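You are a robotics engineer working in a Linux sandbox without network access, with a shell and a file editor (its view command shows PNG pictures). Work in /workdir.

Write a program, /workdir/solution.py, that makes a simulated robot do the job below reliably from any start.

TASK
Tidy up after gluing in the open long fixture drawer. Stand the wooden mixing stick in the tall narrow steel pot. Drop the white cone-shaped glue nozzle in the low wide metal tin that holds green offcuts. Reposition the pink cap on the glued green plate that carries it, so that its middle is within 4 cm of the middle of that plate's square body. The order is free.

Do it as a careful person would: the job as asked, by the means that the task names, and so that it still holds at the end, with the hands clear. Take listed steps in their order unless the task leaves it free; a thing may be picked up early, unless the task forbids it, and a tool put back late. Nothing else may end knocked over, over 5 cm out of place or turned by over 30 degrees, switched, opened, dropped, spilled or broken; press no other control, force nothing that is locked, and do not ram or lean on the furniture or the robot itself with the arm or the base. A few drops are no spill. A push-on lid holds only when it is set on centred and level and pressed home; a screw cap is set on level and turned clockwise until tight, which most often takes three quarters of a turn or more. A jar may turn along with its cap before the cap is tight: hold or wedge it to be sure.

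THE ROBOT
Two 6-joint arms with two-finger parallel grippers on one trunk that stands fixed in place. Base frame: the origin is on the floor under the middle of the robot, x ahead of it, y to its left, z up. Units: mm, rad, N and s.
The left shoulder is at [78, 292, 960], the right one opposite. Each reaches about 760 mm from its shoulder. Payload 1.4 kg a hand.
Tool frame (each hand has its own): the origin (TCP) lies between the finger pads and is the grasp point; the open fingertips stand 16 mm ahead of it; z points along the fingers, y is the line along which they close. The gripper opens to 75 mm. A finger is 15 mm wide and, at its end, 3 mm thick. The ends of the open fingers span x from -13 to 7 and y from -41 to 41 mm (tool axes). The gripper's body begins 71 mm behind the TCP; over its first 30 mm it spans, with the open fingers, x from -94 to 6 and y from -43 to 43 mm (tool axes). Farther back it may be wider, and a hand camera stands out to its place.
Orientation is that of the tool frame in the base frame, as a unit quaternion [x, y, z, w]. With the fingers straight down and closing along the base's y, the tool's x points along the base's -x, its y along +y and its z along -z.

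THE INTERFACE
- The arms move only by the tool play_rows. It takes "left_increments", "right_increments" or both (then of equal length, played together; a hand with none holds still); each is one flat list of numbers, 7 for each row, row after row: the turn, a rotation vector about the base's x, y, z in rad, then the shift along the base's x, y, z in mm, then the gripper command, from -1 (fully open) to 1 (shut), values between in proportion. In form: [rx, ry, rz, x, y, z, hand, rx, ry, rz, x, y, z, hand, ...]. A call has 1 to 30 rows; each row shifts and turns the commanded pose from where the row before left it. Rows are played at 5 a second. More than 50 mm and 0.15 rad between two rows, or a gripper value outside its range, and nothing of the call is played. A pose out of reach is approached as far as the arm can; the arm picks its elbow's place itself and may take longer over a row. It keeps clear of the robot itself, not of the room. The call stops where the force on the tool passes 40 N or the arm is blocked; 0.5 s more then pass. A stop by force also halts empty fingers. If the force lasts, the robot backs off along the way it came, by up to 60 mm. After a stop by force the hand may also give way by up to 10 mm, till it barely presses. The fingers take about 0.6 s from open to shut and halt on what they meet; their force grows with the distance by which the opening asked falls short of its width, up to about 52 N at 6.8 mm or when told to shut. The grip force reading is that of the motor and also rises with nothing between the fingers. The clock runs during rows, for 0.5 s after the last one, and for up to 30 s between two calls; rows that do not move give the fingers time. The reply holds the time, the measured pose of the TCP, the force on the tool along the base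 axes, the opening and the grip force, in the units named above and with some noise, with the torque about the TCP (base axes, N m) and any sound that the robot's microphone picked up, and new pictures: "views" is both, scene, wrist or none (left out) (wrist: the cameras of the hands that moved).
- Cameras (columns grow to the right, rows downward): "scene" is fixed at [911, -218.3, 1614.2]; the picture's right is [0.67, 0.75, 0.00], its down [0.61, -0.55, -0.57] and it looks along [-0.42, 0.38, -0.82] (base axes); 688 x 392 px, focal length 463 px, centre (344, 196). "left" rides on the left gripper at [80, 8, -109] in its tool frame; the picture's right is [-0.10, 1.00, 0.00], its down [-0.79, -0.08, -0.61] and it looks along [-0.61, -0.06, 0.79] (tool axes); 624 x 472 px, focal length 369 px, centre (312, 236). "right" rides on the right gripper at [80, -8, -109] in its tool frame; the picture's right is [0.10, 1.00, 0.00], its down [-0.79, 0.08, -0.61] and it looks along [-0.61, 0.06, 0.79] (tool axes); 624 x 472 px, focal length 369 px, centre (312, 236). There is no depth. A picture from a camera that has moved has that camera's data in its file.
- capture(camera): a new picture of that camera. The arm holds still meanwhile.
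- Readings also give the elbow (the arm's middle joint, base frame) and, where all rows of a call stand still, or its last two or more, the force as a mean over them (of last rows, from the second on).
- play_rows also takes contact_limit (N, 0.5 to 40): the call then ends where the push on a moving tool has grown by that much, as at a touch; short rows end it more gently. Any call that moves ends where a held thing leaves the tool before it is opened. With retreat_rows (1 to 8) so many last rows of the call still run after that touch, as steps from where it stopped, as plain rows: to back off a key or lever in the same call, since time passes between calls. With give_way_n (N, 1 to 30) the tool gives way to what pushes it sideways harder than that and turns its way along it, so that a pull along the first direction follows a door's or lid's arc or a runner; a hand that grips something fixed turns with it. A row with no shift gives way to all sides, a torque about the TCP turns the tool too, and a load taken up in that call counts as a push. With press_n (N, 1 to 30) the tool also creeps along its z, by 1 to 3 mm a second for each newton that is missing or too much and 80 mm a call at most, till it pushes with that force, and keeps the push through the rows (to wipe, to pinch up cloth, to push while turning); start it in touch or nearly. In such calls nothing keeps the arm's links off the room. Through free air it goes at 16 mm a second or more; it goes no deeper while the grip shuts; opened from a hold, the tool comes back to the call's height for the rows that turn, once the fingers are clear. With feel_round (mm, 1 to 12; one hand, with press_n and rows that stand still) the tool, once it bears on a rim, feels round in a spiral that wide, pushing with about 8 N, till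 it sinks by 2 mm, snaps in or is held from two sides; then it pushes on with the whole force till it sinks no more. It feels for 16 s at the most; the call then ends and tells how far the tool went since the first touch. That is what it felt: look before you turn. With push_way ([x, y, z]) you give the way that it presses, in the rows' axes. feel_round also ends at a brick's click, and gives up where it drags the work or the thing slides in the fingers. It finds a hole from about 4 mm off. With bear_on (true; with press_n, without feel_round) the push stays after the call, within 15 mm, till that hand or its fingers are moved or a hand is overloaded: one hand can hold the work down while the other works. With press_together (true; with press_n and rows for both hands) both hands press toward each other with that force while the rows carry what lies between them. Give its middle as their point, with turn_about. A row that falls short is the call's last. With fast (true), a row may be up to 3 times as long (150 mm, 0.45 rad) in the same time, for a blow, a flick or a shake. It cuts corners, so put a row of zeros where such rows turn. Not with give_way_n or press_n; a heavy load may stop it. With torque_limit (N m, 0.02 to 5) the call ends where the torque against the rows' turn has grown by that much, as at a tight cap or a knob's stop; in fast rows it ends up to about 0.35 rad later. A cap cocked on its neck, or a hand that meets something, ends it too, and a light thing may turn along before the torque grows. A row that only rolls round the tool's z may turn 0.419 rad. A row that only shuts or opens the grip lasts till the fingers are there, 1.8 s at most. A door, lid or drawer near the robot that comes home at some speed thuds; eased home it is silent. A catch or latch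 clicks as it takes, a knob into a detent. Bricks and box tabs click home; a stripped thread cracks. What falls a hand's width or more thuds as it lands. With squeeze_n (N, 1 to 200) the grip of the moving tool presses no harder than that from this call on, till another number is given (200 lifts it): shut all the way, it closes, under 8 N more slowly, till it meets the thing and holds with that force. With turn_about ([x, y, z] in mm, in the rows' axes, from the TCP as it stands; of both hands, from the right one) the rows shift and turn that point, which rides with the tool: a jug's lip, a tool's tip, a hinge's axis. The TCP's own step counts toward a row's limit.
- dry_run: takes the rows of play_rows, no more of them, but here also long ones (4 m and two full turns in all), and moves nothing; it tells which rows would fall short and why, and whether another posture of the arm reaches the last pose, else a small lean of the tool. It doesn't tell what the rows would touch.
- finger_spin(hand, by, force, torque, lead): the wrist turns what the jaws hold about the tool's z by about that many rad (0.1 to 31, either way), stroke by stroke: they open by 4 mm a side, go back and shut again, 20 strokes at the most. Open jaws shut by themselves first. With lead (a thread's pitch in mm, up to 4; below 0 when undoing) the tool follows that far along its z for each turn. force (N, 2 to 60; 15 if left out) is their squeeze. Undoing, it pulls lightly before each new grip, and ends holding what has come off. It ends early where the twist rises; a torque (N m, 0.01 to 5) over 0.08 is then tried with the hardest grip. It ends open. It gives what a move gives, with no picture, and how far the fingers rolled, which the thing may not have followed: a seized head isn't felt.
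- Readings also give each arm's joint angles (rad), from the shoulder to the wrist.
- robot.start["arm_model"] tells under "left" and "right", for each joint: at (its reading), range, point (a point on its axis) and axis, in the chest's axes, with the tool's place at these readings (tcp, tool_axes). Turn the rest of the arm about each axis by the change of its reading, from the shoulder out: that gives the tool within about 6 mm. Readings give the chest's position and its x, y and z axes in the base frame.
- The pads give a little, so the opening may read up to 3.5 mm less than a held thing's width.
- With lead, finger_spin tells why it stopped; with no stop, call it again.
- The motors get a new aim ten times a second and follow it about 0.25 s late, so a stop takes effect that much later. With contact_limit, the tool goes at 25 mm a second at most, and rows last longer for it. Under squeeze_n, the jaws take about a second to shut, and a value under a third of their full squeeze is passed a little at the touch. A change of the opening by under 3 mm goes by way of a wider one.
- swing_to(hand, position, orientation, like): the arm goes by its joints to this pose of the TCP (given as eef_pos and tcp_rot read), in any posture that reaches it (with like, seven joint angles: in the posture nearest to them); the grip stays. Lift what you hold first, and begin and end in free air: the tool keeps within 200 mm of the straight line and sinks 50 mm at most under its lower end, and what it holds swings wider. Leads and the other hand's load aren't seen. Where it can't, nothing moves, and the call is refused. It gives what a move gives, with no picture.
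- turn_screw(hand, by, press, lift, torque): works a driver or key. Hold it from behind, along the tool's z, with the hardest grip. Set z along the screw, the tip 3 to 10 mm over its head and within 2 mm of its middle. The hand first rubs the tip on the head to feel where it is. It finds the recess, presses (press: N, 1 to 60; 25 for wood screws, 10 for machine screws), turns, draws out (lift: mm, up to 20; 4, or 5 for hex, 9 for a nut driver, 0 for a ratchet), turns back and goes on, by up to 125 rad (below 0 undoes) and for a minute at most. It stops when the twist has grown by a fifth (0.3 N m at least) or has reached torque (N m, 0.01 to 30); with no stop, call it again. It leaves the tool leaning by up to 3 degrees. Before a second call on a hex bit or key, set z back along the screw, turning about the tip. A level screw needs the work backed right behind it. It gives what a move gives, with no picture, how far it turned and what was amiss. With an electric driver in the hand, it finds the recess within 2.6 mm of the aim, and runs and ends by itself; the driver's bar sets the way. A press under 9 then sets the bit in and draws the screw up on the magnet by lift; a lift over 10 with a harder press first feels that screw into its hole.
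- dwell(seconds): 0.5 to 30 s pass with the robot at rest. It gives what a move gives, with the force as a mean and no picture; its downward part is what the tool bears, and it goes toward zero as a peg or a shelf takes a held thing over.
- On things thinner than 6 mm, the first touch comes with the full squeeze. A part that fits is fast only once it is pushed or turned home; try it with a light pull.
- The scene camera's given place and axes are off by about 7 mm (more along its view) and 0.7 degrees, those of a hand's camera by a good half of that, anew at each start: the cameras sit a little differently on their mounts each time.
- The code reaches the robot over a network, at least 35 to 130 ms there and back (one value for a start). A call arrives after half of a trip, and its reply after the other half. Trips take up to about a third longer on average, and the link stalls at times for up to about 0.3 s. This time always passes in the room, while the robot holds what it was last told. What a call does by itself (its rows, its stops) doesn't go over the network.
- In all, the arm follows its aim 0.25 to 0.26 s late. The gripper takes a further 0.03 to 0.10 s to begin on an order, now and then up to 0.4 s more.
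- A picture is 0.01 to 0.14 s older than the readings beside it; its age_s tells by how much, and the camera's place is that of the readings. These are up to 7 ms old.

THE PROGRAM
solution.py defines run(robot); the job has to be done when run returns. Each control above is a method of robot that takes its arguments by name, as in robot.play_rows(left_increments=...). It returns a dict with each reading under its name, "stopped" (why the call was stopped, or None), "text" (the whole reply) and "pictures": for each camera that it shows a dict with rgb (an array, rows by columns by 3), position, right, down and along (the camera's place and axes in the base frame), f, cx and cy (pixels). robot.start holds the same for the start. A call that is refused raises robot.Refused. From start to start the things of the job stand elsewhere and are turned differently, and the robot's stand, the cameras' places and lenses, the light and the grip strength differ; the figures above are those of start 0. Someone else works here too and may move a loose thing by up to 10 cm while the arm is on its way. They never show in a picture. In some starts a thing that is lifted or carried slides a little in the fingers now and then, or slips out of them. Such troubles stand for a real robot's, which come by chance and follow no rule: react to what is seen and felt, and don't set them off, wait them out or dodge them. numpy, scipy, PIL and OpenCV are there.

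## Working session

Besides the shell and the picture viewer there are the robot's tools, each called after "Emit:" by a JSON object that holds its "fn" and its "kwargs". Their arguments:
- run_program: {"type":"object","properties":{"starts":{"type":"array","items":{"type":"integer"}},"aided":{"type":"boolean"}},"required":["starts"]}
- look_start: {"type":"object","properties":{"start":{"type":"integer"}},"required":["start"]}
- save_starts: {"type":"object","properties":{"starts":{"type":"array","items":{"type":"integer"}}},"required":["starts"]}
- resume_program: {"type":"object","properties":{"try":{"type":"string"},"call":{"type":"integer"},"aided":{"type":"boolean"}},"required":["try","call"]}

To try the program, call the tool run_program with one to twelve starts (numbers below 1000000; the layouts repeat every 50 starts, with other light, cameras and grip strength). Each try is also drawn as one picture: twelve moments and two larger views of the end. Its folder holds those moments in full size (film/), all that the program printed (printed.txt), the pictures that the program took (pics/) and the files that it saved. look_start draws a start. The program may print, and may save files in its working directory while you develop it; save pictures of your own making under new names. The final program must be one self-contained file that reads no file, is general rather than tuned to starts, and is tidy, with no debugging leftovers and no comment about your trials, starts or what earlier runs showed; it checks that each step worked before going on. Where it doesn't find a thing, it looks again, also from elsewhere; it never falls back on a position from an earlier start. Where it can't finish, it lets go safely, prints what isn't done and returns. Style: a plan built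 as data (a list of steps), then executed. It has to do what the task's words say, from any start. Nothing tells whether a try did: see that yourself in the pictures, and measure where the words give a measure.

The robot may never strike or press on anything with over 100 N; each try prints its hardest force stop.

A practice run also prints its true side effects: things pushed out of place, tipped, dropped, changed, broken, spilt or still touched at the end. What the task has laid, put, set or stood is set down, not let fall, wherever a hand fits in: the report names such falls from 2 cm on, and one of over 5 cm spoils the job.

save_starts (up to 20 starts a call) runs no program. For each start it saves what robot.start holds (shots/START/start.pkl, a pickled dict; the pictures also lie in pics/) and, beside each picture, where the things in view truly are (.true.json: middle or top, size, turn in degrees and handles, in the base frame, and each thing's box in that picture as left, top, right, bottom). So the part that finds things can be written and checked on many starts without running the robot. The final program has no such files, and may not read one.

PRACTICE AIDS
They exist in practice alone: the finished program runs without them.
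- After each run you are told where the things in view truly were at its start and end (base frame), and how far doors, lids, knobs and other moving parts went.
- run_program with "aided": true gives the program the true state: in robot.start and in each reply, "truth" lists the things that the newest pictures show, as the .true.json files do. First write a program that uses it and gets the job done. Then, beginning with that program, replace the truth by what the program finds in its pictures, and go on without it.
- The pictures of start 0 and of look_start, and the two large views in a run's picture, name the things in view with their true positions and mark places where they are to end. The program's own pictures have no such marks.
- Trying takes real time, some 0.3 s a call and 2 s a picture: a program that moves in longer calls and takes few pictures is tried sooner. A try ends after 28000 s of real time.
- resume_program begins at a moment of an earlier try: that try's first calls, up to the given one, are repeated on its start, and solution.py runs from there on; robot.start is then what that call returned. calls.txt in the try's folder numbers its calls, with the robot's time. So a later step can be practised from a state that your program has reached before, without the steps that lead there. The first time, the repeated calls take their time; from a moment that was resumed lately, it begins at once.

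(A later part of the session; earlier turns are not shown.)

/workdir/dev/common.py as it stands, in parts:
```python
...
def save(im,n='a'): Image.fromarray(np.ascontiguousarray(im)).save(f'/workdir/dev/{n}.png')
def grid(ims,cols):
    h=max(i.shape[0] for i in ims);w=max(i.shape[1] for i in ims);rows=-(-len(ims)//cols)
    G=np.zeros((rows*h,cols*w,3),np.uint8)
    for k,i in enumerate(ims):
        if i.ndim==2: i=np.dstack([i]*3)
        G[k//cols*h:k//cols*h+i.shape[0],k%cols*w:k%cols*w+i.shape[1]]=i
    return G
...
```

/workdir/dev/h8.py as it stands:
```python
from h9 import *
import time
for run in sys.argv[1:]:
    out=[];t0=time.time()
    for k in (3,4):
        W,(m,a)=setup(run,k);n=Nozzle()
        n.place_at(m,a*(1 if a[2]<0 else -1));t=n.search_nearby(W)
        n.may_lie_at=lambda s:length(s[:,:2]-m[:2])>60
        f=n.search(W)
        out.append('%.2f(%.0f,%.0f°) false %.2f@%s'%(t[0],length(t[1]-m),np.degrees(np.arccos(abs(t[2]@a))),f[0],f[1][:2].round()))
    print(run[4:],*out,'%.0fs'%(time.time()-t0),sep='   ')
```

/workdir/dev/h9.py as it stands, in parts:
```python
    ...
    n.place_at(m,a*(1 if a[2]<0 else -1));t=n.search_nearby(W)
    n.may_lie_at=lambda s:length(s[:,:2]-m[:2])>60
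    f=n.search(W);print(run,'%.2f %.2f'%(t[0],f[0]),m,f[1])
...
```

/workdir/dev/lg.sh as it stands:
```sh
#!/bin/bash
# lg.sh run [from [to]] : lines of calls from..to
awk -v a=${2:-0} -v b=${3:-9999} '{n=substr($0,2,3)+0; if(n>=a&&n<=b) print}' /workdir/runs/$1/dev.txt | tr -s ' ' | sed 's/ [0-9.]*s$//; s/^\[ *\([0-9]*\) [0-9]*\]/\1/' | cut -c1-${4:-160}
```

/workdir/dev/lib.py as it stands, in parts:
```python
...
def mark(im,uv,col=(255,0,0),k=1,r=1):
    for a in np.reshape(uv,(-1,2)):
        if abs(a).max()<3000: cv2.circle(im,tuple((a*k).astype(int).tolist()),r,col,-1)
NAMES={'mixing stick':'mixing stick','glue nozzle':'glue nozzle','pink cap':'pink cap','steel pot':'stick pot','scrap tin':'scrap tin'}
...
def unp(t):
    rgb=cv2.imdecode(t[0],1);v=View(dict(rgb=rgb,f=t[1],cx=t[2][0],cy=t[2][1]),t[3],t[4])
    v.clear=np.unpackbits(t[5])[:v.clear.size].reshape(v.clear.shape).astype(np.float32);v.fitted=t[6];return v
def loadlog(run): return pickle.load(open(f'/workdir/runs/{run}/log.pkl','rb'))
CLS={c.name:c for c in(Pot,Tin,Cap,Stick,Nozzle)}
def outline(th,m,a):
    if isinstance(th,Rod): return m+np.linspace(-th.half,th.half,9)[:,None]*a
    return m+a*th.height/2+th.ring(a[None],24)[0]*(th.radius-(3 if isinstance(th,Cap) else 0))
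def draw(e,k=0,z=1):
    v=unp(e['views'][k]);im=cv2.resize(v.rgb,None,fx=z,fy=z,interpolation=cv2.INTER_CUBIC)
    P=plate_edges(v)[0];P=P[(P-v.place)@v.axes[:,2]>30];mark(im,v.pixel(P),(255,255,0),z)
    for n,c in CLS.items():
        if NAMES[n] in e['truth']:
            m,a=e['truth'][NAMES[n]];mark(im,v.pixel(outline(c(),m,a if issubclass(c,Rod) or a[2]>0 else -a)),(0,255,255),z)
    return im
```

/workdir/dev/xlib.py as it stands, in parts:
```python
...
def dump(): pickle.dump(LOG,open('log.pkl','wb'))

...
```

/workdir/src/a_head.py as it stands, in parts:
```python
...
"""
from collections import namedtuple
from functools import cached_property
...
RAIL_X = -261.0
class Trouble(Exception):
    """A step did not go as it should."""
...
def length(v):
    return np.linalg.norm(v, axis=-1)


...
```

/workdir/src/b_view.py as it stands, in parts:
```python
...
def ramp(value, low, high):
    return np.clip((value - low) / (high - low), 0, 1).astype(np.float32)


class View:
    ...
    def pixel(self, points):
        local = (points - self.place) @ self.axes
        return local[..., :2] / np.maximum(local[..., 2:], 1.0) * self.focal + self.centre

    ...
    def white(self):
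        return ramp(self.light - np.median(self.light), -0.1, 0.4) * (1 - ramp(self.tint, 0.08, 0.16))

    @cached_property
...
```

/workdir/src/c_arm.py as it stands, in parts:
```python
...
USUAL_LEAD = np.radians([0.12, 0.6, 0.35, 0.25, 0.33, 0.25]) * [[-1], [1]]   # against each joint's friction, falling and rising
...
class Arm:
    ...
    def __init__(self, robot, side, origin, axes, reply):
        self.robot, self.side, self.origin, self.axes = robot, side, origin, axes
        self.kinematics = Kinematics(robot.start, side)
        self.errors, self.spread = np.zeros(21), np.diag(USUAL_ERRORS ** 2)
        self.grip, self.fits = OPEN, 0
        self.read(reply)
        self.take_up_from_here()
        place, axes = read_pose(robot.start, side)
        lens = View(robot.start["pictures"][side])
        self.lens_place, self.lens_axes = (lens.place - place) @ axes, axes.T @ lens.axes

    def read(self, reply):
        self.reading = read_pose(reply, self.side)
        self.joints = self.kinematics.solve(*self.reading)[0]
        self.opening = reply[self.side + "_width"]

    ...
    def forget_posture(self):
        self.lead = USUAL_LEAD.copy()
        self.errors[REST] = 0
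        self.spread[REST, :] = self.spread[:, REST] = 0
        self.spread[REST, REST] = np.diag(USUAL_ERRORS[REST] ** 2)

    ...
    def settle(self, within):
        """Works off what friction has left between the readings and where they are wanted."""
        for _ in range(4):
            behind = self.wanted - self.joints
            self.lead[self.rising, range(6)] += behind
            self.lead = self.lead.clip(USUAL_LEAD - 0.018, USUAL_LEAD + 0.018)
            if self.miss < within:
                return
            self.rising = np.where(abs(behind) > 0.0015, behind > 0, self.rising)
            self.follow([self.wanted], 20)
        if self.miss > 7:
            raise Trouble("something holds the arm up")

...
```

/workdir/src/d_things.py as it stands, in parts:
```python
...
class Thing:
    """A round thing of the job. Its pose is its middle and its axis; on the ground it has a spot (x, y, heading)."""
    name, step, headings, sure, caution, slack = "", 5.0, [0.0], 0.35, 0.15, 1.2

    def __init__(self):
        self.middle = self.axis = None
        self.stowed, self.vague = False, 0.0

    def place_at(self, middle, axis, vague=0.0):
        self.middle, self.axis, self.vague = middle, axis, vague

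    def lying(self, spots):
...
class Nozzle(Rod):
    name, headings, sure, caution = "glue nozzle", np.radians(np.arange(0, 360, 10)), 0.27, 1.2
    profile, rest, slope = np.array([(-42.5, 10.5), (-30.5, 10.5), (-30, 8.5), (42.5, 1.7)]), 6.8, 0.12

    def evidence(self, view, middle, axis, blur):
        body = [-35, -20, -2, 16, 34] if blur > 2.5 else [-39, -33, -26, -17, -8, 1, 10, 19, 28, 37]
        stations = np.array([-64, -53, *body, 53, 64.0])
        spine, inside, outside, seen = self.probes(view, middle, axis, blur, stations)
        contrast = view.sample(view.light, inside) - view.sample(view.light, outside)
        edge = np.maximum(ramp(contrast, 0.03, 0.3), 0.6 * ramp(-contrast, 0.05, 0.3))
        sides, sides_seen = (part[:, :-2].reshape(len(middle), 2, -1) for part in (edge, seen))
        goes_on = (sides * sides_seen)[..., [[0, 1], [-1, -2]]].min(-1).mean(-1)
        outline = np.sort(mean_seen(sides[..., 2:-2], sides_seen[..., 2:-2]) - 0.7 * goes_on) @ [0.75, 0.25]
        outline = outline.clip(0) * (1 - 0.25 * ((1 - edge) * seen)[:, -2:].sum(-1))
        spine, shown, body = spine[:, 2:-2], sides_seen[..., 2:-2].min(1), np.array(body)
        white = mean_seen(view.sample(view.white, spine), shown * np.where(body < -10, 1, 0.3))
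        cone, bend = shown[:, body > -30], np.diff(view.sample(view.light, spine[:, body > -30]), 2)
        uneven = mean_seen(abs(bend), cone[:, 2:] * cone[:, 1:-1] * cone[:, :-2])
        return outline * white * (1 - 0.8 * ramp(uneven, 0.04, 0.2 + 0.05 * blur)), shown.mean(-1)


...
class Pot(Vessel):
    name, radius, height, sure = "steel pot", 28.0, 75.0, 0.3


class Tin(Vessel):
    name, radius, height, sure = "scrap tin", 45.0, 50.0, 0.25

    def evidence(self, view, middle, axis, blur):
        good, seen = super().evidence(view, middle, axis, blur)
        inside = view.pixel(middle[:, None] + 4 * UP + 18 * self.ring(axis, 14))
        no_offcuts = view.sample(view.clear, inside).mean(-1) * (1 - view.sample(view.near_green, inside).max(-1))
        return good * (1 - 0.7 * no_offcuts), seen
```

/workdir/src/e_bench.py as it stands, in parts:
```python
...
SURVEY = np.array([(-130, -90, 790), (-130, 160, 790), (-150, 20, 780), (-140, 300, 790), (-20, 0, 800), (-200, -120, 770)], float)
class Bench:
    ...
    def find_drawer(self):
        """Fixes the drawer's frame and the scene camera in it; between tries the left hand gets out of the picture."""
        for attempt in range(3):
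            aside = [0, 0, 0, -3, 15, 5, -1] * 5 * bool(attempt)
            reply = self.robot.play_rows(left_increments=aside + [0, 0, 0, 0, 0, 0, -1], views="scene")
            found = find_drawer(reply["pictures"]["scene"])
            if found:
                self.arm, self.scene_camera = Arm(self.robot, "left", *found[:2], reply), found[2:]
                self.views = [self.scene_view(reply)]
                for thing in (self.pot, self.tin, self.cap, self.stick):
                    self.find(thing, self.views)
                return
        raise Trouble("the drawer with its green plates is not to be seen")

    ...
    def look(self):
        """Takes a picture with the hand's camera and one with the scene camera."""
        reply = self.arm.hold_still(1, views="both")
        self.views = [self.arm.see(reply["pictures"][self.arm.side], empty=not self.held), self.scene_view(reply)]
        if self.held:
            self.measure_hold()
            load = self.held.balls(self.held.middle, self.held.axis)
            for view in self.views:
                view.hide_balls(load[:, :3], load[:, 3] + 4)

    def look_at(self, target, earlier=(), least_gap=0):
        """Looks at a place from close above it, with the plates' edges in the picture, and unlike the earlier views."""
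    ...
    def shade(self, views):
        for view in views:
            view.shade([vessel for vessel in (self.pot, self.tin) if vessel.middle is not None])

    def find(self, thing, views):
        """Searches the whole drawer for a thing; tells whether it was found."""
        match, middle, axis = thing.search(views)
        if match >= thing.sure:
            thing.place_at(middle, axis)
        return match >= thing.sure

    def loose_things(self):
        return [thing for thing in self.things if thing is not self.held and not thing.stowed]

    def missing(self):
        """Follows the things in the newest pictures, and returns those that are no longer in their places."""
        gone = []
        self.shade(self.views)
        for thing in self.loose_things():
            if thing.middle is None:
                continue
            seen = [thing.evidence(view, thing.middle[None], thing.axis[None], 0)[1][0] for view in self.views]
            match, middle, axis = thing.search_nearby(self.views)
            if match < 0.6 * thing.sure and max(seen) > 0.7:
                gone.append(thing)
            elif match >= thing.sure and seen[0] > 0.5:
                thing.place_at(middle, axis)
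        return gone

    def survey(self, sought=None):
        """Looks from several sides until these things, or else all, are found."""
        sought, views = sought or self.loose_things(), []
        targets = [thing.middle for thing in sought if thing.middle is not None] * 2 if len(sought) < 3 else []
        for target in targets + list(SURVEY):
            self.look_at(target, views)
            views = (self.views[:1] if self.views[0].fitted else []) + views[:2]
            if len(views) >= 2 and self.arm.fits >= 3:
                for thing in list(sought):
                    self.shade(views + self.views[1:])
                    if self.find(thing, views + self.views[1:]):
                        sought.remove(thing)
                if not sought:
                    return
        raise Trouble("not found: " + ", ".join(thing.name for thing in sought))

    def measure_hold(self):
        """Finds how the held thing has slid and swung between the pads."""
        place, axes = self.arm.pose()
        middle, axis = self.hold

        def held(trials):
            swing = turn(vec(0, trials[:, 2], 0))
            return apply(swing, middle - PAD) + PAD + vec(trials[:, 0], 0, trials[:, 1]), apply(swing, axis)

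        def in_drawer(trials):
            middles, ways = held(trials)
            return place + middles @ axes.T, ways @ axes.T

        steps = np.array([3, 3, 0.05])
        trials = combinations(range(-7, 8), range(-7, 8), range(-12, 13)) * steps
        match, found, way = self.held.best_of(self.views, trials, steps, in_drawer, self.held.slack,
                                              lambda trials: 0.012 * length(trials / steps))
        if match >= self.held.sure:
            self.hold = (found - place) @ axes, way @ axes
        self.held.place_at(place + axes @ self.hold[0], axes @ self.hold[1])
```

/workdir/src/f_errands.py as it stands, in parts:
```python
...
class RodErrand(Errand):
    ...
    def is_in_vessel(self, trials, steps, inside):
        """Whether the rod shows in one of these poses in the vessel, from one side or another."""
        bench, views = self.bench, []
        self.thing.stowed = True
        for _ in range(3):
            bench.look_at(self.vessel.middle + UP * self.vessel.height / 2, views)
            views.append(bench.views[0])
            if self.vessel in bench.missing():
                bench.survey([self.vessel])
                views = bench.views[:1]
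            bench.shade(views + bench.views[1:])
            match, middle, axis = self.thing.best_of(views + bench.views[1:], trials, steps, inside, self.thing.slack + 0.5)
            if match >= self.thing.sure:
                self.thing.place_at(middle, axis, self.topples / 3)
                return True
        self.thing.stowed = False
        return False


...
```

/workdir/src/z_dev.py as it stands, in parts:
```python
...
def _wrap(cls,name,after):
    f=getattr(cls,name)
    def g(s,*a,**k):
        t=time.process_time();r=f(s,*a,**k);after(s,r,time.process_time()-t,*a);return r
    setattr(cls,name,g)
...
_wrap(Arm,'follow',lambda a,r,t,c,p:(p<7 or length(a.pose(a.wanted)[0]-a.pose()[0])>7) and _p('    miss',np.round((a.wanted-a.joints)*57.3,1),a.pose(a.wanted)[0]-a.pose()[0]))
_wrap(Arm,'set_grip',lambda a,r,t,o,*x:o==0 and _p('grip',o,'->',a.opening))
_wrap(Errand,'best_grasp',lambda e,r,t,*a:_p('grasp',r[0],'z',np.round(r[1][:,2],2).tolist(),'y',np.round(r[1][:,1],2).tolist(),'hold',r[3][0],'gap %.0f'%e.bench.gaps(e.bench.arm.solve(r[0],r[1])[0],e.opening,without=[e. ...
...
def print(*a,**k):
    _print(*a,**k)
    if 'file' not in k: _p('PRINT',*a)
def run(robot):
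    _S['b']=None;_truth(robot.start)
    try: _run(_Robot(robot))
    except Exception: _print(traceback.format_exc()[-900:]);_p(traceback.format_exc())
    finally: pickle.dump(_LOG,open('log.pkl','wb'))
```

View /workdir/dev/a.png

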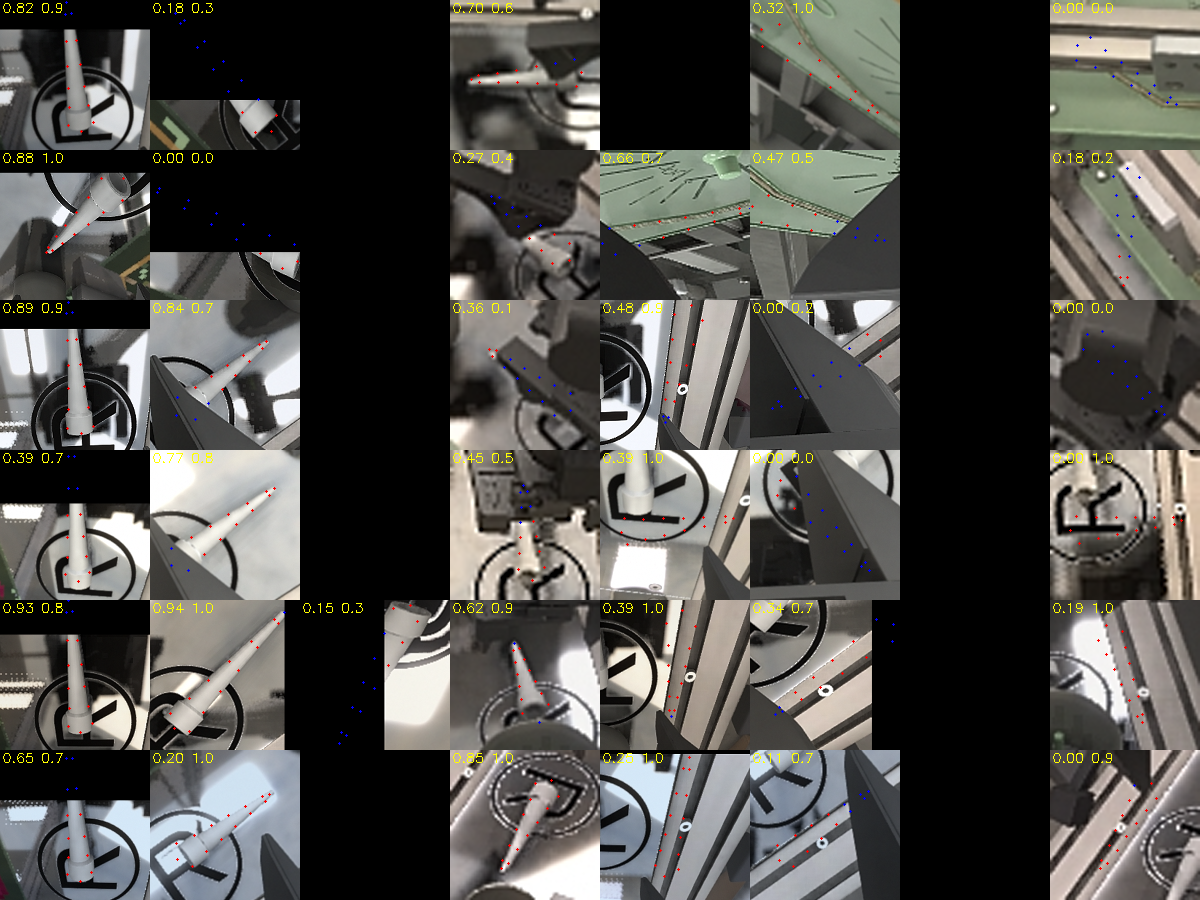

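```bash
cd /workdir && export OMP_NUM_THREADS=1 OPENBLAS_NUM_THREADS=1 && python - <<'EOF'
p='src/d_things.py';s=open(p).read()
s=s.replace("""        return outline * white * (1 - 0.8 * ramp(uneven, 0.04, 0.2 + 0.05 * blur)), shown.mean(-1)
""","""        return (outline * white * (1 - 0.8 * ramp(uneven, 0.04, 0.2 + 0.05 * blur))) ** 2, shown.mean(-1)

    def may_lie_at(self, spots):
        return spots[:, 0] > RAIL_X + 10
""")
s=s.replace('''np.radians(np.arange(0, 360, 10)), 0.27, 1.2''','''np.radians(np.arange(0, 360, 10)), 0.22, 1.2''')
s=s.replace('''        self.middle = self.axis = None
''','''        self.middle = self.axis = self.hunch = None
''')
s=s.replace("self.middle, self.axis, self.vague = middle, axis, vague","self.middle, self.axis, self.vague, self.hunch = middle, axis, vague, middle")
open(p,'w').write(s)
p='src/b_view.py';s=open(p).read()
s=s.replace("""* (1 - ramp(self.tint, 0.08, 0.16))
""","""* (1 - ramp(self.tint, 0.08, 0.16)) * (1 - self.green)
""")
open(p,'w').write(s)
EOF
cd dev; sed -i 's/n.may_lie_at=lambda s:length(s\[:,:2\]-m\[:2\])>60/n.may_lie_at=lambda s:(length(s[:,:2]-m[:2])>60)\&(s[:,0]>-251)/' h8.py h9.py
python h8.py 011_start0 011_start1 011_start2 011_start3 012_start2  > o1.txt & python h8.py 012_start21 012_start3 012_start5 012_start6 012_start8 > o2.txt; wait; cat o1.txt o2.txt;  python h4.py 011_start0 011_start1 011_start2 012_start2 012_start21 012_start3 012_start5 012_start6 012_start8
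```

```text
start0   0.32(1,4°) false 0.17@[-119.   72.]   0.37(3,3°) false 0.18@[-120.   71.]   22s
start1   0.23(2,1°) false 0.12@[-249.  175.]   0.21(4,3°) false 0.15@[-151. -119.]   21s
start2   0.16(4,5°) false 0.12@[-99. 130.]   0.41(9,0°) false 0.12@[-127.  104.]   19s
start3   0.04(13,13°) false 0.17@[-227.   42.]   0.04(2,0°) false 0.20@[-195.  322.]   16s
start2   0.37(1,3°) false 0.18@[-216.  334.]   0.50(1,3°) false 0.18@[-216.  334.]   18s
start21   0.33(2,1°) false 0.10@[-156.  271.]   0.25(4,2°) false 0.16@[-233.   36.]   22s
start3   0.42(3,3°) false 0.15@[-225. -113.]   0.35(2,3°) false 0.13@[-226.   36.]   21s
start5   0.47(4,2°) false 0.17@[-130.  -21.]   0.53(1,3°) false 0.16@[-129.  -21.]   20s
start6   0.31(5,2°) false 0.12@[-237. -144.]   0.41(8,3°) false 0.12@[-172.  144.]   18s
start8   0.41(5,2°) false 0.14@[ 10. 131.]   0.43(2,3°) false 0.13@[-239.   53.]   16s
start0  IN 0.29/7,60° (true 0.02)
start1  IN 0.28/14,63° (true 0.08)
start2  IN 0.18/5,83° (true 0.00)  IN 0.40/7,55° (true 0.00)
start2  empty 0.01  IN 0.35/8,48° (true 0.08)
start21  IN 0.37/14,24° (true 0.01)
start3  IN 0.11/11,75° (true 0.04)
start5  empty 0.02  empty 0.02  IN 0.20/11,72° (true 0.01)
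start6  IN 0.24/13,55° (true 0.00)
start8  empty 0.02  IN 0.19/10,10° (true 0.14)
```

```bash
cd /workdir && dev/lg.sh 012_start5 0 200 130 | grep -E "miss|PRINT|grasp|put|REPLY|grip" | head -90
```

```text
10 grasp [-203.9 -0.1 781.8] z [0.08, 0.18, -0.98] y [-1.0, -0.04, -0.09] hold [35. 0. 9.1] gap 14 room 46
13 grasp [-203.6 -0.3 781.8] z [0.08, 0.18, -0.98] y [-1.0, -0.03, -0.09] hold [35. 0. 9.1] gap 16 room 47
21 miss [-0. 0.3 -0.2 0. -0.1 0. ] [ 0.3 0.3 -1.3]
22 grip 0 -> 20.2
24 put [-189.7 120.2 826.9] z [0.22, 0.65, -0.73] axis [-0.2, -0.74, -0.64] gap 16 room 59
26 put [-191.7 108.1 846.2] z [0.15, 0.7, -0.7] axis [-0.17, -0.62, -0.77] gap 35 room 63
27 miss [-0. -0.7 -0.1 -0.3 0.1 -0. ] [1.5 1.4 8.1]
32 miss [ 0. 0.1 0.4 0.2 0.3 -0.1] [-3. -1.4 -3.6]
34 miss [ 0.1 -0.1 -1.1 0.5 0.4 0. ] [2. 2. 7.8]
37 grasp [-67.5 66.6 821.1] z [0.8, 0.33, -0.5] y [-0.38, 0.92, 0.0] hold [ 1.3 -0. 9.9] gap 13 room 67
41 grasp [-69.5 66.9 821.1] z [0.8, 0.33, -0.5] y [-0.38, 0.92, 0.0] hold [ 1.3 -0. 9.9] gap 13 room 69
49 miss [ 0. 0.6 0.5 0.4 0. -0.4] [ -4. -2.3 -10.7]
50 REPLY stopped in row 1 (left hand): the held thing left the tool; the commanded pose is now the measured one ['stopped in row 1
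50 PRINT set the pink cap on the plate's middle: stopped in row 1 (left hand): the held thing left the tool; the commanded pose is
51 miss [ 0.1 -0.5 0.2 -1.1 0.4 0.2] [2.3 2. 7. ]
54 miss [-0.1 0.1 -2.1 1.4 -0. 0.1] [2.5 1.7 9.4]
55 miss [-0. -0.1 -1.5 0.8 0.1 -0.4] [2.6 1.9 9.5]
56 miss [-0. -0.2 -1.2 0.6 -0.9 0.2] [ 3.2 -1.5 8.6]
62 miss [ 0. -0.1 -1.4 0.9 0.1 0.1] [1.9 0.9 7.7]
63 miss [ 0. 0.1 -1.7 1.2 -0.2 -0.5] [2.6 0.2 7.1]
63 PRINT set the pink cap on the plate's middle: something holds the arm up
65 miss [-0.2 0.2 -1.9 1.3 -1. -0.6] [3.2 0.2 7.4]
66 miss [-0.1 0.3 -2.3 2. 0.1 -0.2] [1.1 1.4 8.3]
67 miss [-0. 0. -1.2 0.5 0.1 0. ] [2.3 1.2 7.2]
68 miss [ 0. 0.1 -1.4 0.6 -1.1 0.1] [ 4.1 -1.9 6.3]
74 miss [ 0.4 -0. -1.6 0.9 1.3 0.1] [3.6 2. 8. ]
75 miss [ 0.2 0.2 -1.7 0.2 0.8 -0.1] [5.3 3.7 8.2]
79 grasp [-51. 76. 821.1] z [0.61, 0.61, -0.5] y [-0.71, 0.71, 0.0] hold [ 1.3 -0. 9.9] gap 13 room 43
80 miss [ 0.3 -0.5 0.4 -1.5 0.4 -0.6] [ 3.5 -0.4 7.1]
82 grasp [-52.9 74.5 821.1] z [0.61, 0.61, -0.5] y [-0.71, 0.71, 0.0] hold [ 1.3 -0. 9.9] gap 13 room 45
87 miss [ 0. -0.1 -0.3 -0.8 -0.1 -0.4] [3.8 1.3 5.9]
90 miss [-0.1 0.1 -0.4 0.2 -0.1 -0. ] [0.7 0.9 1.2]
91 grip 0 -> 72.5
93 put [ -7.3 0.9 822.1] z [0.8, 0.34, -0.5] axis [0.0, 0.0, 1.0] gap 14 room 43
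97 put [-20.7 -1. 821.4] z [0.77, 0.33, -0.55] axis [0.0, -0.0, 1.0] gap 13 room 47
98 miss [ 0. -0.6 -0.3 -0.6 0.4 -0.2] [ 3.9 2.6 11.3]
104 miss [ 0. -0. 0.4 -0.4 0. 0.2] [-0.6 -0.8 -1.7]
109 grasp [ -79.1 -146.7 819.1] z [0.25, 0.18, -0.95] y [0.97, 0.01, 0.26] hold [38.7 -0. 19. ] gap 7 room 32
113 miss [ 0. -0.2 -1.5 0.5 -1. -0. ] [ 4.9 -2.5 7.8]
115 grasp [ -79.5 -147.1 819.1] z [0.25, 0.17, -0.95] y [0.97, 0.0, 0.26] hold [38.7 -0. 19. ] gap 7 room 35
116 miss [-0.1 -0.5 -2.1 1.5 -0.1 -0.3] [ 4. 1.2 14.5]
118 miss [-0.1 0.1 -2.6 1.8 0.1 -0.2] [ 5.2 1.9 11.2]
119 miss [ 0. -0.4 -0.9 0. -0.3 0.1] [ 5.4 -0.8 8.4]
120 miss [ 0.1 -0.4 -0.6 -0.5 -0.1 -0.3] [ 5.8 -0.5 7.4]
121 miss [ 0.1 -0.3 -0.5 -0.1 0.2 0.1] [3.4 0. 6.1]
123 miss [-0.1 0.7 -0.9 -0. -0.3 -0.1] [ 2.7 0.4 -2.2]
124 grip 0 -> 6.7
126 put [-229.7 -152.8 882.4] z [0.37, 0.91, -0.17] axis [-0.0, 0.0, -1.0] gap 31 room 40
133 put [-234.4 -164.5 874.2] z [0.37, 0.92, -0.14] axis [0.0, 0.0, -1.0] gap 27 room 32
140 miss [-0.1 0.8 0.3 -1.7 -1.6 -1.7] [ 2.3 -1.3 -5.7]
142 miss [ 0. -0.1 -0.2 -2.7 -0.5 -1.2] [ 6.4 -1.7 5.2]
153 PRINT all done
```

```bash
cd /workdir && for r in 012_start2 012_start21 012_start3 012_start5 012_start6 012_start8; do echo $r; grep -E "measure_hold" runs/$r/dev.txt | tr -s ' ' | sed 's/measure_hold//; s/ [0-9.]*s$//' ; done; cat dev/sh.py
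```

```text
012_start2
[ 21 71]  glue nozzle 2 0.34 err [0.4 1.8 6.2] 9deg
[ 48 120]  pink cap 2 0.57 err [ 0.1 -2.1 1.9] 3deg
[ 75 172]  mixing stick 2 0.60 err [1.6 1.9 0.5] 4deg
012_start21
[ 21 73]  glue nozzle 2 0.22 err [ 0.9 2.7 -0.7] 29deg
[ 50 127]  pink cap 2 0.45 err [ 3.1 -0.3 0. ] 0deg
[ 77 179]  mixing stick 2 0.77 err [2.7 1.1 0.7] 3deg
012_start3
[ 25 77]  glue nozzle 2 0.31 err [0.5 1.5 0.4] 14deg
[ 64 160]  pink cap 2 0.65 err [-0.1 -0.2 1.2] 3deg
[ 91 210]  mixing stick 2 0.75 err [ 1. 1.3 -2.8] 4deg
[130 281]  pink cap 2 0.29 err [ 0.6 -1.9 2.5] 9deg
012_start5
[ 26 78]  glue nozzle 2 0.33 err [-0.2 3.4 -9.8] 9deg
[ 97 197]  pink cap 2 0.47 err [ 1.7 -0.4 1. ] 3deg
[133 262]  mixing stick 2 0.69 err [ 4.4 11.6 8.4] 2deg
012_start6
[ 22 72]  glue nozzle 2 0.33 err [ 1.9 -1.2 0.5] 8deg
[ 53 127]  pink cap 2 0.58 err [0.2 0.3 0.4] 1deg
[ 82 181]  mixing stick 2 0.60 err [ 3.3 -3.7 -12.9] 10deg
[ 84 185]  mixing stick 2 0.73 err [ 4.8 -6. -12.5] 9deg
012_start8
[ 26 78]  glue nozzle 2 0.24 err [-2.5 -8.9 2.6] 2deg
[ 56 134]  pink cap 2 0.32 err [ 1.8 -2.1 2. ] 6deg
[ 90 197]  mixing stick 2 0.71 err [2.5 2.1 1.3] 8deg
from lib import *
L=loadlog(sys.argv[1]);ims=[]
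for a in sys.argv[2:]:
    im=draw(L[int(a.rstrip('s'))],int(a.endswith('s')));cv2.putText(im,a,(5,20),0,.7,(255,0,0),2);ims.append(im[:392,:624] if not a.endswith('s') else im[:,40:664])
save(grid(ims,2 if len(ims)<5 else 3))
```

```bash
cd /workdir/dev && export OMP_NUM_THREADS=1 && cat > h10.py <<'EOF'
from lib import *
ims=[]
for run in sys.argv[2:]:
    e=[e for e in loadlog(run) if e['held']==sys.argv[1]][0];th=CLS[e['held']]()
    m,a=e['est'][e['held']][:2];tm,ta=e['truth'][NAMES[e['held']]]
    print(run,'est',m,a,'true',tm,ta,'hold',e['hold'],'true hold',(tm-e['pose'][0])@e['pose'][1],ta@e['pose'][1])
    for k in (0,1):
        v=unp(e['views'][k]);z=1+2*k;im=draw(e,k,z);mark(im,v.pixel(outline(th,m,a)),(255,0,0),z,2)
        u=(v.pixel(m)*z).astype(int).clip(160,np.array(im.shape[1::-1])-160);ims.append(im[u[1]-160:u[1]+160,u[0]-160:u[0]+160])
save(grid(ims,4))
EOF
python h10.py "mixing stick" 012_start5 012_start6 012_start8 012_start3
```

```text
012_start5 est [-222.78 -130.87  941.36] [-0.01 -0.04 -1.  ] true [-227.19 -142.42  933.  ] [0. 0. 1.] hold (array([29.37, -0.  , 29.09]), array([0.99, 0.  , 0.14])) true hold [39.79 -0.12 18.4 ] [-0.98 -0.01 -0.18]
012_start6 est [-178.86 -209.07  915.11] [-0.03 -0.01 -1.  ] true [-182.14 -205.35  928.  ] [ 0.11 -0.14  0.98] hold (array([50.83, -0.  , 27.94]), array([ 0.95, -0.  ,  0.32])) true hold [40.28 -0.61 19.05] [-0.99 -0.03 -0.16]
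012_start8 est [-175.68 -122.85  932.27] [-0.16 -0.01 -0.99] true [-178.2  -124.95  931.  ] [0.09 0.13 0.99] hold (array([36.51,  0.  , 17.28]), array([ 1.  , -0.  , -0.01])) true hold [38.16  0.6  14.24] [-0.99  0.13  0.06]
012_start3 est [-206.19 -169.57  927.15] [-0.1   0.11 -0.99] true [-207.19 -170.91  930.  ] [ 0.07 -0.16  0.98] hold (array([-47.36,  -0.  ,  19.88]), array([-0.98,  0.  ,  0.18])) true hold [-44.47   1.6   19.8 ] [ 0.99  0.05 -0.14]
```

View /workdir/dev/a.png

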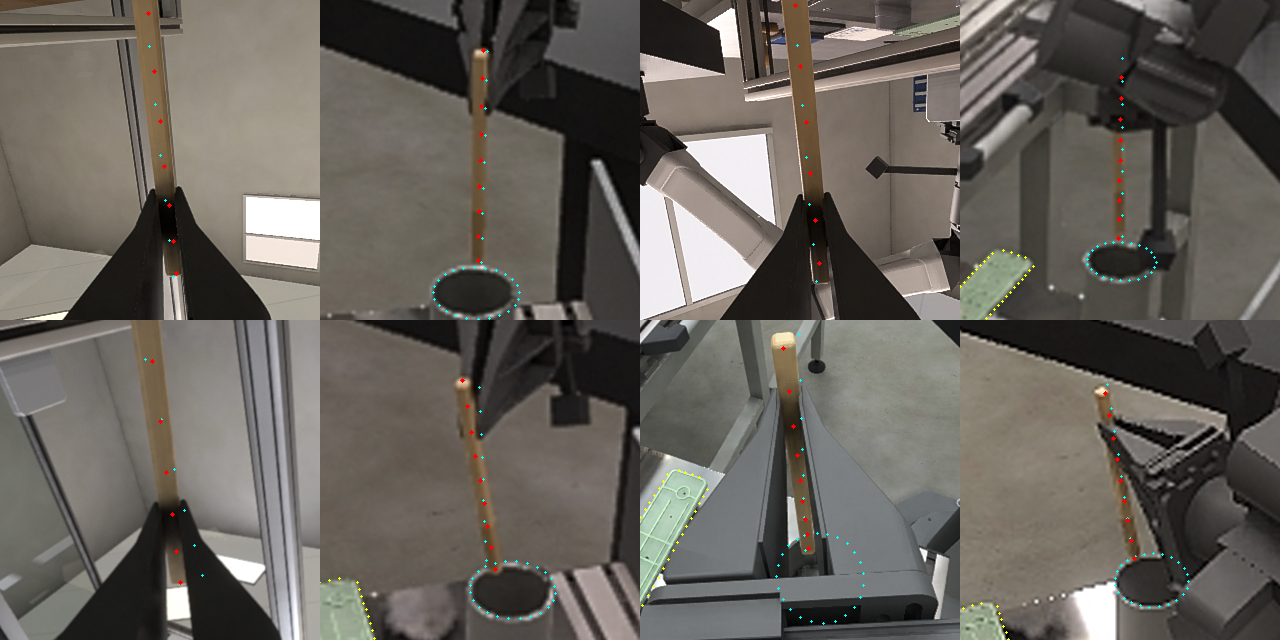

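```bash
cd /workdir && export OMP_NUM_THREADS=1 OPENBLAS_NUM_THREADS=1 && python - <<'EOF'
def sub(p,*pairs):
    s=open(p).read()
    for a,b in pairs:
        assert a in s,a
        s=s.replace(a,b)
    open(p,'w').write(s)
sub('src/d_things.py',
('''    name, step, headings, sure, caution, slack = "", 5.0, [0.0], 0.35, 0.15, 1.2
''','''    name, step, headings, caution, slack = "", 5.0, [0.0], 0.15, 1.2
    sure, faint = 0.35, 0.2   # the matches that are enough anywhere, and where the thing is expected
'''),
('''    name, headings, sure, caution = "glue nozzle", np.radians(np.arange(0, 360, 10)), 0.22, 1.2
''','''    name, headings, caution, sure, faint = "glue nozzle", np.radians(np.arange(0, 360, 10)), 1.2, 0.26, 0.07
'''),
('name, radius, height, sure = "steel pot", 28.0, 75.0, 0.3','name, radius, height, sure, faint = "steel pot", 28.0, 75.0, 0.3, 0.18'),
('name, radius, height, sure = "scrap tin", 45.0, 50.0, 0.25','name, radius, height, sure, faint = "scrap tin", 45.0, 50.0, 0.25, 0.15'))
s=open('src/e_bench.py').read()
a=s.index("    def survey(self");b=s.index("    def measure_hold")
sub('src/e_bench.py',
(s[a:b],'''    def survey(self, sought=None):
        """Looks over the drawer, and in between at the likeliest places, until these things, or else all, are found."""
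        targets, views = itertools.cycle(SURVEY), []
        follow_hunch, sought = bool(sought), sought or self.loose_things()
        for _ in range(14):
            hunches = [thing.hunch for thing in sought if thing.hunch is not None and follow_hunch]
            self.look_at(hunches[-1] if hunches else next(targets), views)
            follow_hunch = not hunches or not views
            views = (self.views[:1] if self.views[0].fitted else []) + views[:3]
            for thing in list(sought) if self.arm.fits >= 3 else []:
                self.shade(views + self.views[1:])
                if self.find(thing, views + self.views[1:]) and len(views) >= 2:
                    sought.remove(thing)
            if not sought:
                return
        raise Trouble("not found: " + ", ".join(thing.name for thing in sought))

'''),
('''        if match >= thing.sure:
            thing.place_at(middle, axis)
        return''','''        thing.hunch = middle if match > 0.5 * thing.faint else None
        if match >= thing.sure:
            thing.place_at(middle, axis)
        return'''),
("for thing in (self.pot, self.tin, self.cap, self.stick):","for thing in self.things:"),
("if match < 0.6 * thing.sure and max(seen) > 0.7:","if match < thing.faint and max(seen) > 0.7:"),
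("""lambda trials: 0.012 * length(trials / steps))
        if match >= self.held.sure:""","""lambda trials: np.interp(length(trials / steps), [0, 1, 20], [0, 0.1, 0.25]))
        if match >= self.held.faint:"""))
sub('src/f_errands.py',("if match >= self.thing.sure:","if match >= self.thing.faint:"))
sub('src/a_head.py',("from collections import","import itertools\nfrom collections import"))
sub('src/c_arm.py',("        self.lead = USUAL_LEAD.copy()\n        self.errors","        self.errors"),("USUAL_LEAD - 0.018, USUAL_LEAD + 0.018","USUAL_LEAD - 0.05, USUAL_LEAD + 0.05"))
sub('src/z_dev.py',("_wrap(Arm,'set_grip'","_F=[]\n_wrap(Arm,'play',lambda a,r,t,aims:_F.append(dict(n=_S['n'],t=_S['t'],aims=np.array(aims),wanted=a.wanted,joints=a.joints,rising=a.rising.copy(),held=bool(_S['b'].held),force=r['left_ft_force'],torque=r['left_wrist_torque'])))\n_wrap(Arm,'set_grip'"),
("finally: pickle.dump(_LOG,open('log.pkl','wb'))","finally: pickle.dump(_LOG,open('log.pkl','wb'));pickle.dump(_F,open('fric.pkl','wb'))"))
EOF
./build.sh
```

```text
1394 solution.py
```

Emit:
{"fn": "run_program", "kwargs": {"starts": [5,9,11,14,18,24], "aided": true}}

```text
start 5: the program ran to its end; ended at 202 s after 85 calls; force stops 0; side effects: none; picture: runs/013_start5/film.png
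truly, at the start (base frame, mm): mixing stick middle [552.0, 20.0, 808.0], turned -45.0 degrees; stick pot middle [422.0, 98.0, 797.0], turned 111.0 degrees; glue nozzle middle [516.0, 160.0, 767.0], turned -45.0 degrees; scrap tin middle [613.0, 247.0, 785.0], turned -34.0 degrees; pink cap middle [688.0, 132.0, 815.0], turned -45.0 degrees; glued right-hand green plate middle [654.0, 13.0, 805.0], turned -45.0 degrees; sprue offcut middle [597.0, 239.0, 779.0], turned -34.0 degrees; sprue offcut middle [614.0, 265.0, 779.0], turned -34.0 degrees; sprue offcut middle [628.0, 237.0, 779.0], turned -34.0 degrees
truly, at the end (base frame, mm): mixing stick middle [417.0, 95.0, 839.0], turned 114.0 degrees; stick pot middle [422.0, 98.0, 797.0], turned 111.0 degrees; glue nozzle middle [612.0, 248.0, 789.0], turned -68.0 degrees; scrap tin middle [613.0, 247.0, 785.0], turned -34.0 degrees; pink cap middle [679.0, 47.0, 815.0], turned -47.0 degrees; glued right-hand green plate middle [654.0, 13.0, 805.0], turned -45.0 degrees; sprue offcut middle [628.0, 237.0, 779.0], turned -34.0 degrees; sprue offcut middle [599.0, 255.0, 769.0], turned 43.0 degrees; sprue offcut middle [614.0, 265.0, 779.0], turned -34.0 degrees; long fixture drawer middle [697.0, 244.0, 752.0], slid to 420.0 (shut 0.0, open 420.0); rubber stamp middle [230.0, -605.0, 799.0], turned -40.0 degrees; glued left-hand green plate middle [948.0, 307.0, 805.0], turned -45.0 degrees
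truly, parts that move: long fixture drawer slides from 0 (shut) to 420 (open) mm: 420 at the start, 420 to 420 on the way, 420 at the end
all done

start 9: the program ran to its end; ended at 208 s after 88 calls; force stops 0; side effects: none; picture: runs/013_start9/film.png
truly, at the start (base frame, mm): mixing stick middle [552.0, -50.0, 808.0], turned -45.0 degrees; stick pot middle [404.0, -13.0, 797.0], turned 79.0 degrees; glue nozzle middle [516.0, 89.0, 767.0], turned -45.0 degrees; scrap tin middle [699.0, 269.0, 785.0], turned -165.0 degrees; pink cap middle [688.0, 61.0, 815.0], turned -45.0 degrees; glued right-hand green plate middle [654.0, -58.0, 805.0], turned -45.0 degrees
truly, at the end (base frame, mm): mixing stick middle [401.0, -29.0, 831.0], turned -12.0 degrees; stick pot middle [404.0, -13.0, 797.0], turned 79.0 degrees; glue nozzle middle [698.0, 273.0, 789.0], turned -79.0 degrees; scrap tin middle [699.0, 269.0, 785.0], turned -165.0 degrees; pink cap middle [671.0, -22.0, 815.0], turned -36.0 degrees; glued right-hand green plate middle [655.0, -58.0, 805.0], turned -45.0 degrees; long fixture drawer middle [697.0, 173.0, 752.0], slid to 420.0 (shut 0.0, open 420.0); sprue offcut middle [682.0, 263.0, 779.0], turned -166.0 degrees; sprue offcut middle [711.0, 256.0, 779.0], turned -165.0 degrees; sprue offcut middle [703.0, 286.0, 779.0], turned -165.0 degrees; glued left-hand green plate middle [948.0, 236.0, 805.0], turned -45.0 degrees; rubber stamp middle [230.0, -675.0, 799.0], turned -40.0 degrees
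truly, parts that move: long fixture drawer slides from 0 (shut) to 420 (open) mm: 420 at the start, 420 to 420 on the way, 420 at the end
all done

start 11: the program ran to its end; ended at 214 s after 101 calls; force stops 0; side effects: none; picture: runs/013_start11/film.png
truly, at the start (base frame, mm): mixing stick middle [482.0, 20.0, 808.0], turned -45.0 degrees; stick pot middle [343.0, 71.0, 797.0], turned 104.0 degrees; glue nozzle middle [445.0, 160.0, 767.0], turned -45.0 degrees; scrap tin middle [634.0, 362.0, 785.0], turned 37.0 degrees; pink cap middle [618.0, 132.0, 815.0], turned -45.0 degrees; glued right-hand green plate middle [583.0, 13.0, 805.0], turned -45.0 degrees; short fixture drawer middle [485.0, -498.0, 750.0], slid to 0.0 (shut 0.0, open 420.0); glued left-hand green plate middle [594.0, -571.0, 805.0], turned -45.0 degrees; sprue offcut middle [617.0, 369.0, 779.0], turned 37.0 degrees; sprue offcut middle [636.0, 344.0, 779.0], turned 37.0 degrees; long fixture drawer middle [627.0, 244.0, 752.0], slid to 420.0 (shut 0.0, open 420.0); sprue offcut middle [648.0, 373.0, 779.0], turned 37.0 degrees
truly, at the end (base frame, mm): mixing stick middle [357.0, 82.0, 831.0], turned -51.0 degrees; stick pot middle [343.0, 71.0, 797.0], turned 104.0 degrees; glue nozzle middle [634.0, 360.0, 789.0], turned -73.0 degrees; scrap tin middle [634.0, 362.0, 785.0], turned 37.0 degrees; pink cap middle [613.0, 41.0, 815.0], turned -32.0 degrees; glued right-hand green plate middle [584.0, 12.0, 805.0], turned -45.0 degrees; long fixture drawer middle [627.0, 244.0, 752.0], slid to 420.0 (shut 0.0, open 420.0); short fixture drawer middle [485.0, -498.0, 750.0], slid to 0.0 (shut 0.0, open 420.0); glued left-hand green plate middle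 [594.0, -571.0, 805.0], turned -45.0 degrees; glued left-hand green plate middle [878.0, 307.0, 805.0], turned -45.0 degrees
truly, parts that move: short fixture drawer slides from 0 (shut) to 420 (open) mm: 0 at the start, 0 to 0 on the way, 0 at the end; long fixture drawer slides from 0 (shut) to 420 (open) mm: 420 at the start, 420 to 420 on the way, 420 at the end
all done

start 14: the program ran to its end; ended at 236 s after 104 calls; force stops 0; side effects: none; picture: runs/013_start14/film.png
truly, at the start (base frame, mm): mixing stick middle [517.0, -15.0, 808.0], turned -45.0 degrees; stick pot middle [397.0, 45.0, 797.0], turned -25.0 degrees; glue nozzle middle [480.0, 125.0, 767.0], turned -45.0 degrees; scrap tin middle [668.0, 330.0, 785.0], turned -109.0 degrees; pink cap middle [653.0, 97.0, 815.0], turned -45.0 degrees; glued right-hand green plate middle [619.0, -23.0, 805.0], turned -45.0 degrees; short fixture drawer middle [520.0, -533.0, 750.0], slid to 0.0 (shut 0.0, open 420.0); sprue offcut middle [656.0, 343.0, 779.0], turned -109.0 degrees; long fixture drawer middle [662.0, 209.0, 752.0], slid to 420.0 (shut 0.0, open 420.0); glued left-hand green plate middle [629.0, -606.0, 805.0], turned -45.0 degrees
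truly, at the end (base frame, mm): mixing stick middle [393.0, 29.0, 831.0], turned -16.0 degrees; stick pot middle [397.0, 45.0, 797.0], turned -25.0 degrees; glue nozzle middle [664.0, 333.0, 789.0], turned -30.0 degrees; scrap tin middle [666.0, 332.0, 785.0], turned -107.0 degrees; pink cap middle [639.0, 8.0, 815.0], turned -42.0 degrees; glued right-hand green plate middle [619.0, -23.0, 805.0], turned -45.0 degrees; long fixture drawer middle [662.0, 209.0, 752.0], slid to 420.0 (shut 0.0, open 420.0); sprue offcut middle [664.0, 314.0, 779.0], turned -105.0 degrees; sprue offcut middle [654.0, 345.0, 779.0], turned -107.0 degrees; sprue offcut middle [684.0, 335.0, 779.0], turned -107.0 degrees; short fixture drawer middle [520.0, -533.0, 750.0], slid to 0.0 (shut 0.0, open 420.0); glued left-hand green plate middle [913.0, 272.0, 805.0], turned -45.0 degrees; glued left-hand green plate middle [629.0, -606.0, 805.0], turned -45.0 degrees
truly, parts that move: short fixture drawer slides from 0 (shut) to 420 (open) mm: 0 at the start, 0 to 0 on the way, 0 at the end; long fixture drawer slides from 0 (shut) to 420 (open) mm: 420 at the start, 420 to 420 on the way, 420 at the end
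all done

start 18: the program ran to its end; ended at 269 s after 121 calls; force stops 0; side effects: none; picture: runs/013_start18/film.png
truly, at the start (base frame, mm): mixing stick middle [552.0, -50.0, 808.0], turned -45.0 degrees; stick pot middle [380.0, -14.0, 797.0], turned 129.0 degrees; glue nozzle middle [516.0, 90.0, 767.0], turned -45.0 degrees; scrap tin middle [677.0, 228.0, 785.0], turned -140.0 degrees; pink cap middle [688.0, 61.0, 815.0], turned -45.0 degrees; glued right-hand green plate middle [654.0, -58.0, 805.0], turned -45.0 degrees
truly, at the end (base frame, mm): mixing stick middle [376.0, -31.0, 831.0], turned -12.0 degrees; stick pot middle [380.0, -14.0, 797.0], turned 129.0 degrees; glue nozzle middle [677.0, 229.0, 789.0], turned -98.0 degrees; scrap tin middle [677.0, 228.0, 785.0], turned -140.0 degrees; pink cap middle [671.0, -22.0, 815.0], turned -46.0 degrees; glued right-hand green plate middle [653.0, -58.0, 805.0], turned -45.0 degrees; sprue offcut middle [663.0, 216.0, 779.0], turned -140.0 degrees; sprue offcut middle [694.0, 221.0, 779.0], turned -140.0 degrees; long fixture drawer middle [697.0, 173.0, 752.0], slid to 420.0 (shut 0.0, open 420.0); sprue offcut middle [674.0, 246.0, 779.0], turned -140.0 degrees; glued left-hand green plate middle [948.0, 237.0, 805.0], turned -45.0 degrees; rubber stamp middle [230.0, -675.0, 799.0], turned -40.0 degrees
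truly, parts that move: long fixture drawer slides from 0 (shut) to 420 (open) mm: 420 at the start, 420 to 420 on the way, 420 at the end
all done

start 24: the program ran to its end; ended at 824 s after 279 calls; force stops 0; side effects: stick on the floor; picture: runs/013_start24/film.png
truly, at the start (base frame, mm): mixing stick middle [552.0, 20.0, 808.0], turned -45.0 degrees; stick pot middle [408.0, 77.0, 797.0], turned 135.0 degrees; glue nozzle middle [516.0, 160.0, 767.0], turned -45.0 degrees; scrap tin middle [660.0, 284.0, 785.0], turned -154.0 degrees; pink cap middle [688.0, 132.0, 815.0], turned -45.0 degrees; glued right-hand green plate middle [654.0, 13.0, 805.0], turned -45.0 degrees; short fixture drawer middle [556.0, -498.0, 750.0], slid to 0.0 (shut 0.0, open 420.0)
truly, at the end (base frame, mm): mixing stick middle [405.0, -43.0, 4.0], turned 141.0 degrees; stick pot middle [408.0, 77.0, 797.0], turned 135.0 degrees; scrap tin middle [664.0, 287.0, 785.0], turned -159.0 degrees; pink cap middle [683.0, 51.0, 815.0], turned -89.0 degrees; glued right-hand green plate middle [655.0, 13.0, 805.0], turned -45.0 degrees; long fixture drawer middle [698.0, 244.0, 752.0], slid to 419.8 (shut 0.0, open 420.0); short fixture drawer middle [556.0, -498.0, 750.0], slid to 0.0 (shut 0.0, open 420.0); glued left-hand green plate middle [948.0, 307.0, 805.0], turned -45.0 degrees; glued left-hand green plate middle [665.0, -571.0, 805.0], turned -45.0 degrees
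truly, parts that move: short fixture drawer slides from 0 (shut) to 420 (open) mm: 0 at the start, 0 to 0 on the way, 0 at the end; long fixture drawer slides from 0 (shut) to 420 (open) mm: 420 at the start, 419.8 to 420 on the way, 419.8 at the end
stand the mixing stick in the pot: not found: steel pot, mixing stick
stand the mixing stick in the pot: not found: mixing stick
stand the mixing stick in the pot: there is no room to look from
stand the mixing stick in the pot: there is no room to look from
stand the mixing stick in the pot: there is no room to look from
not done: stand the mixing stick in the pot
```

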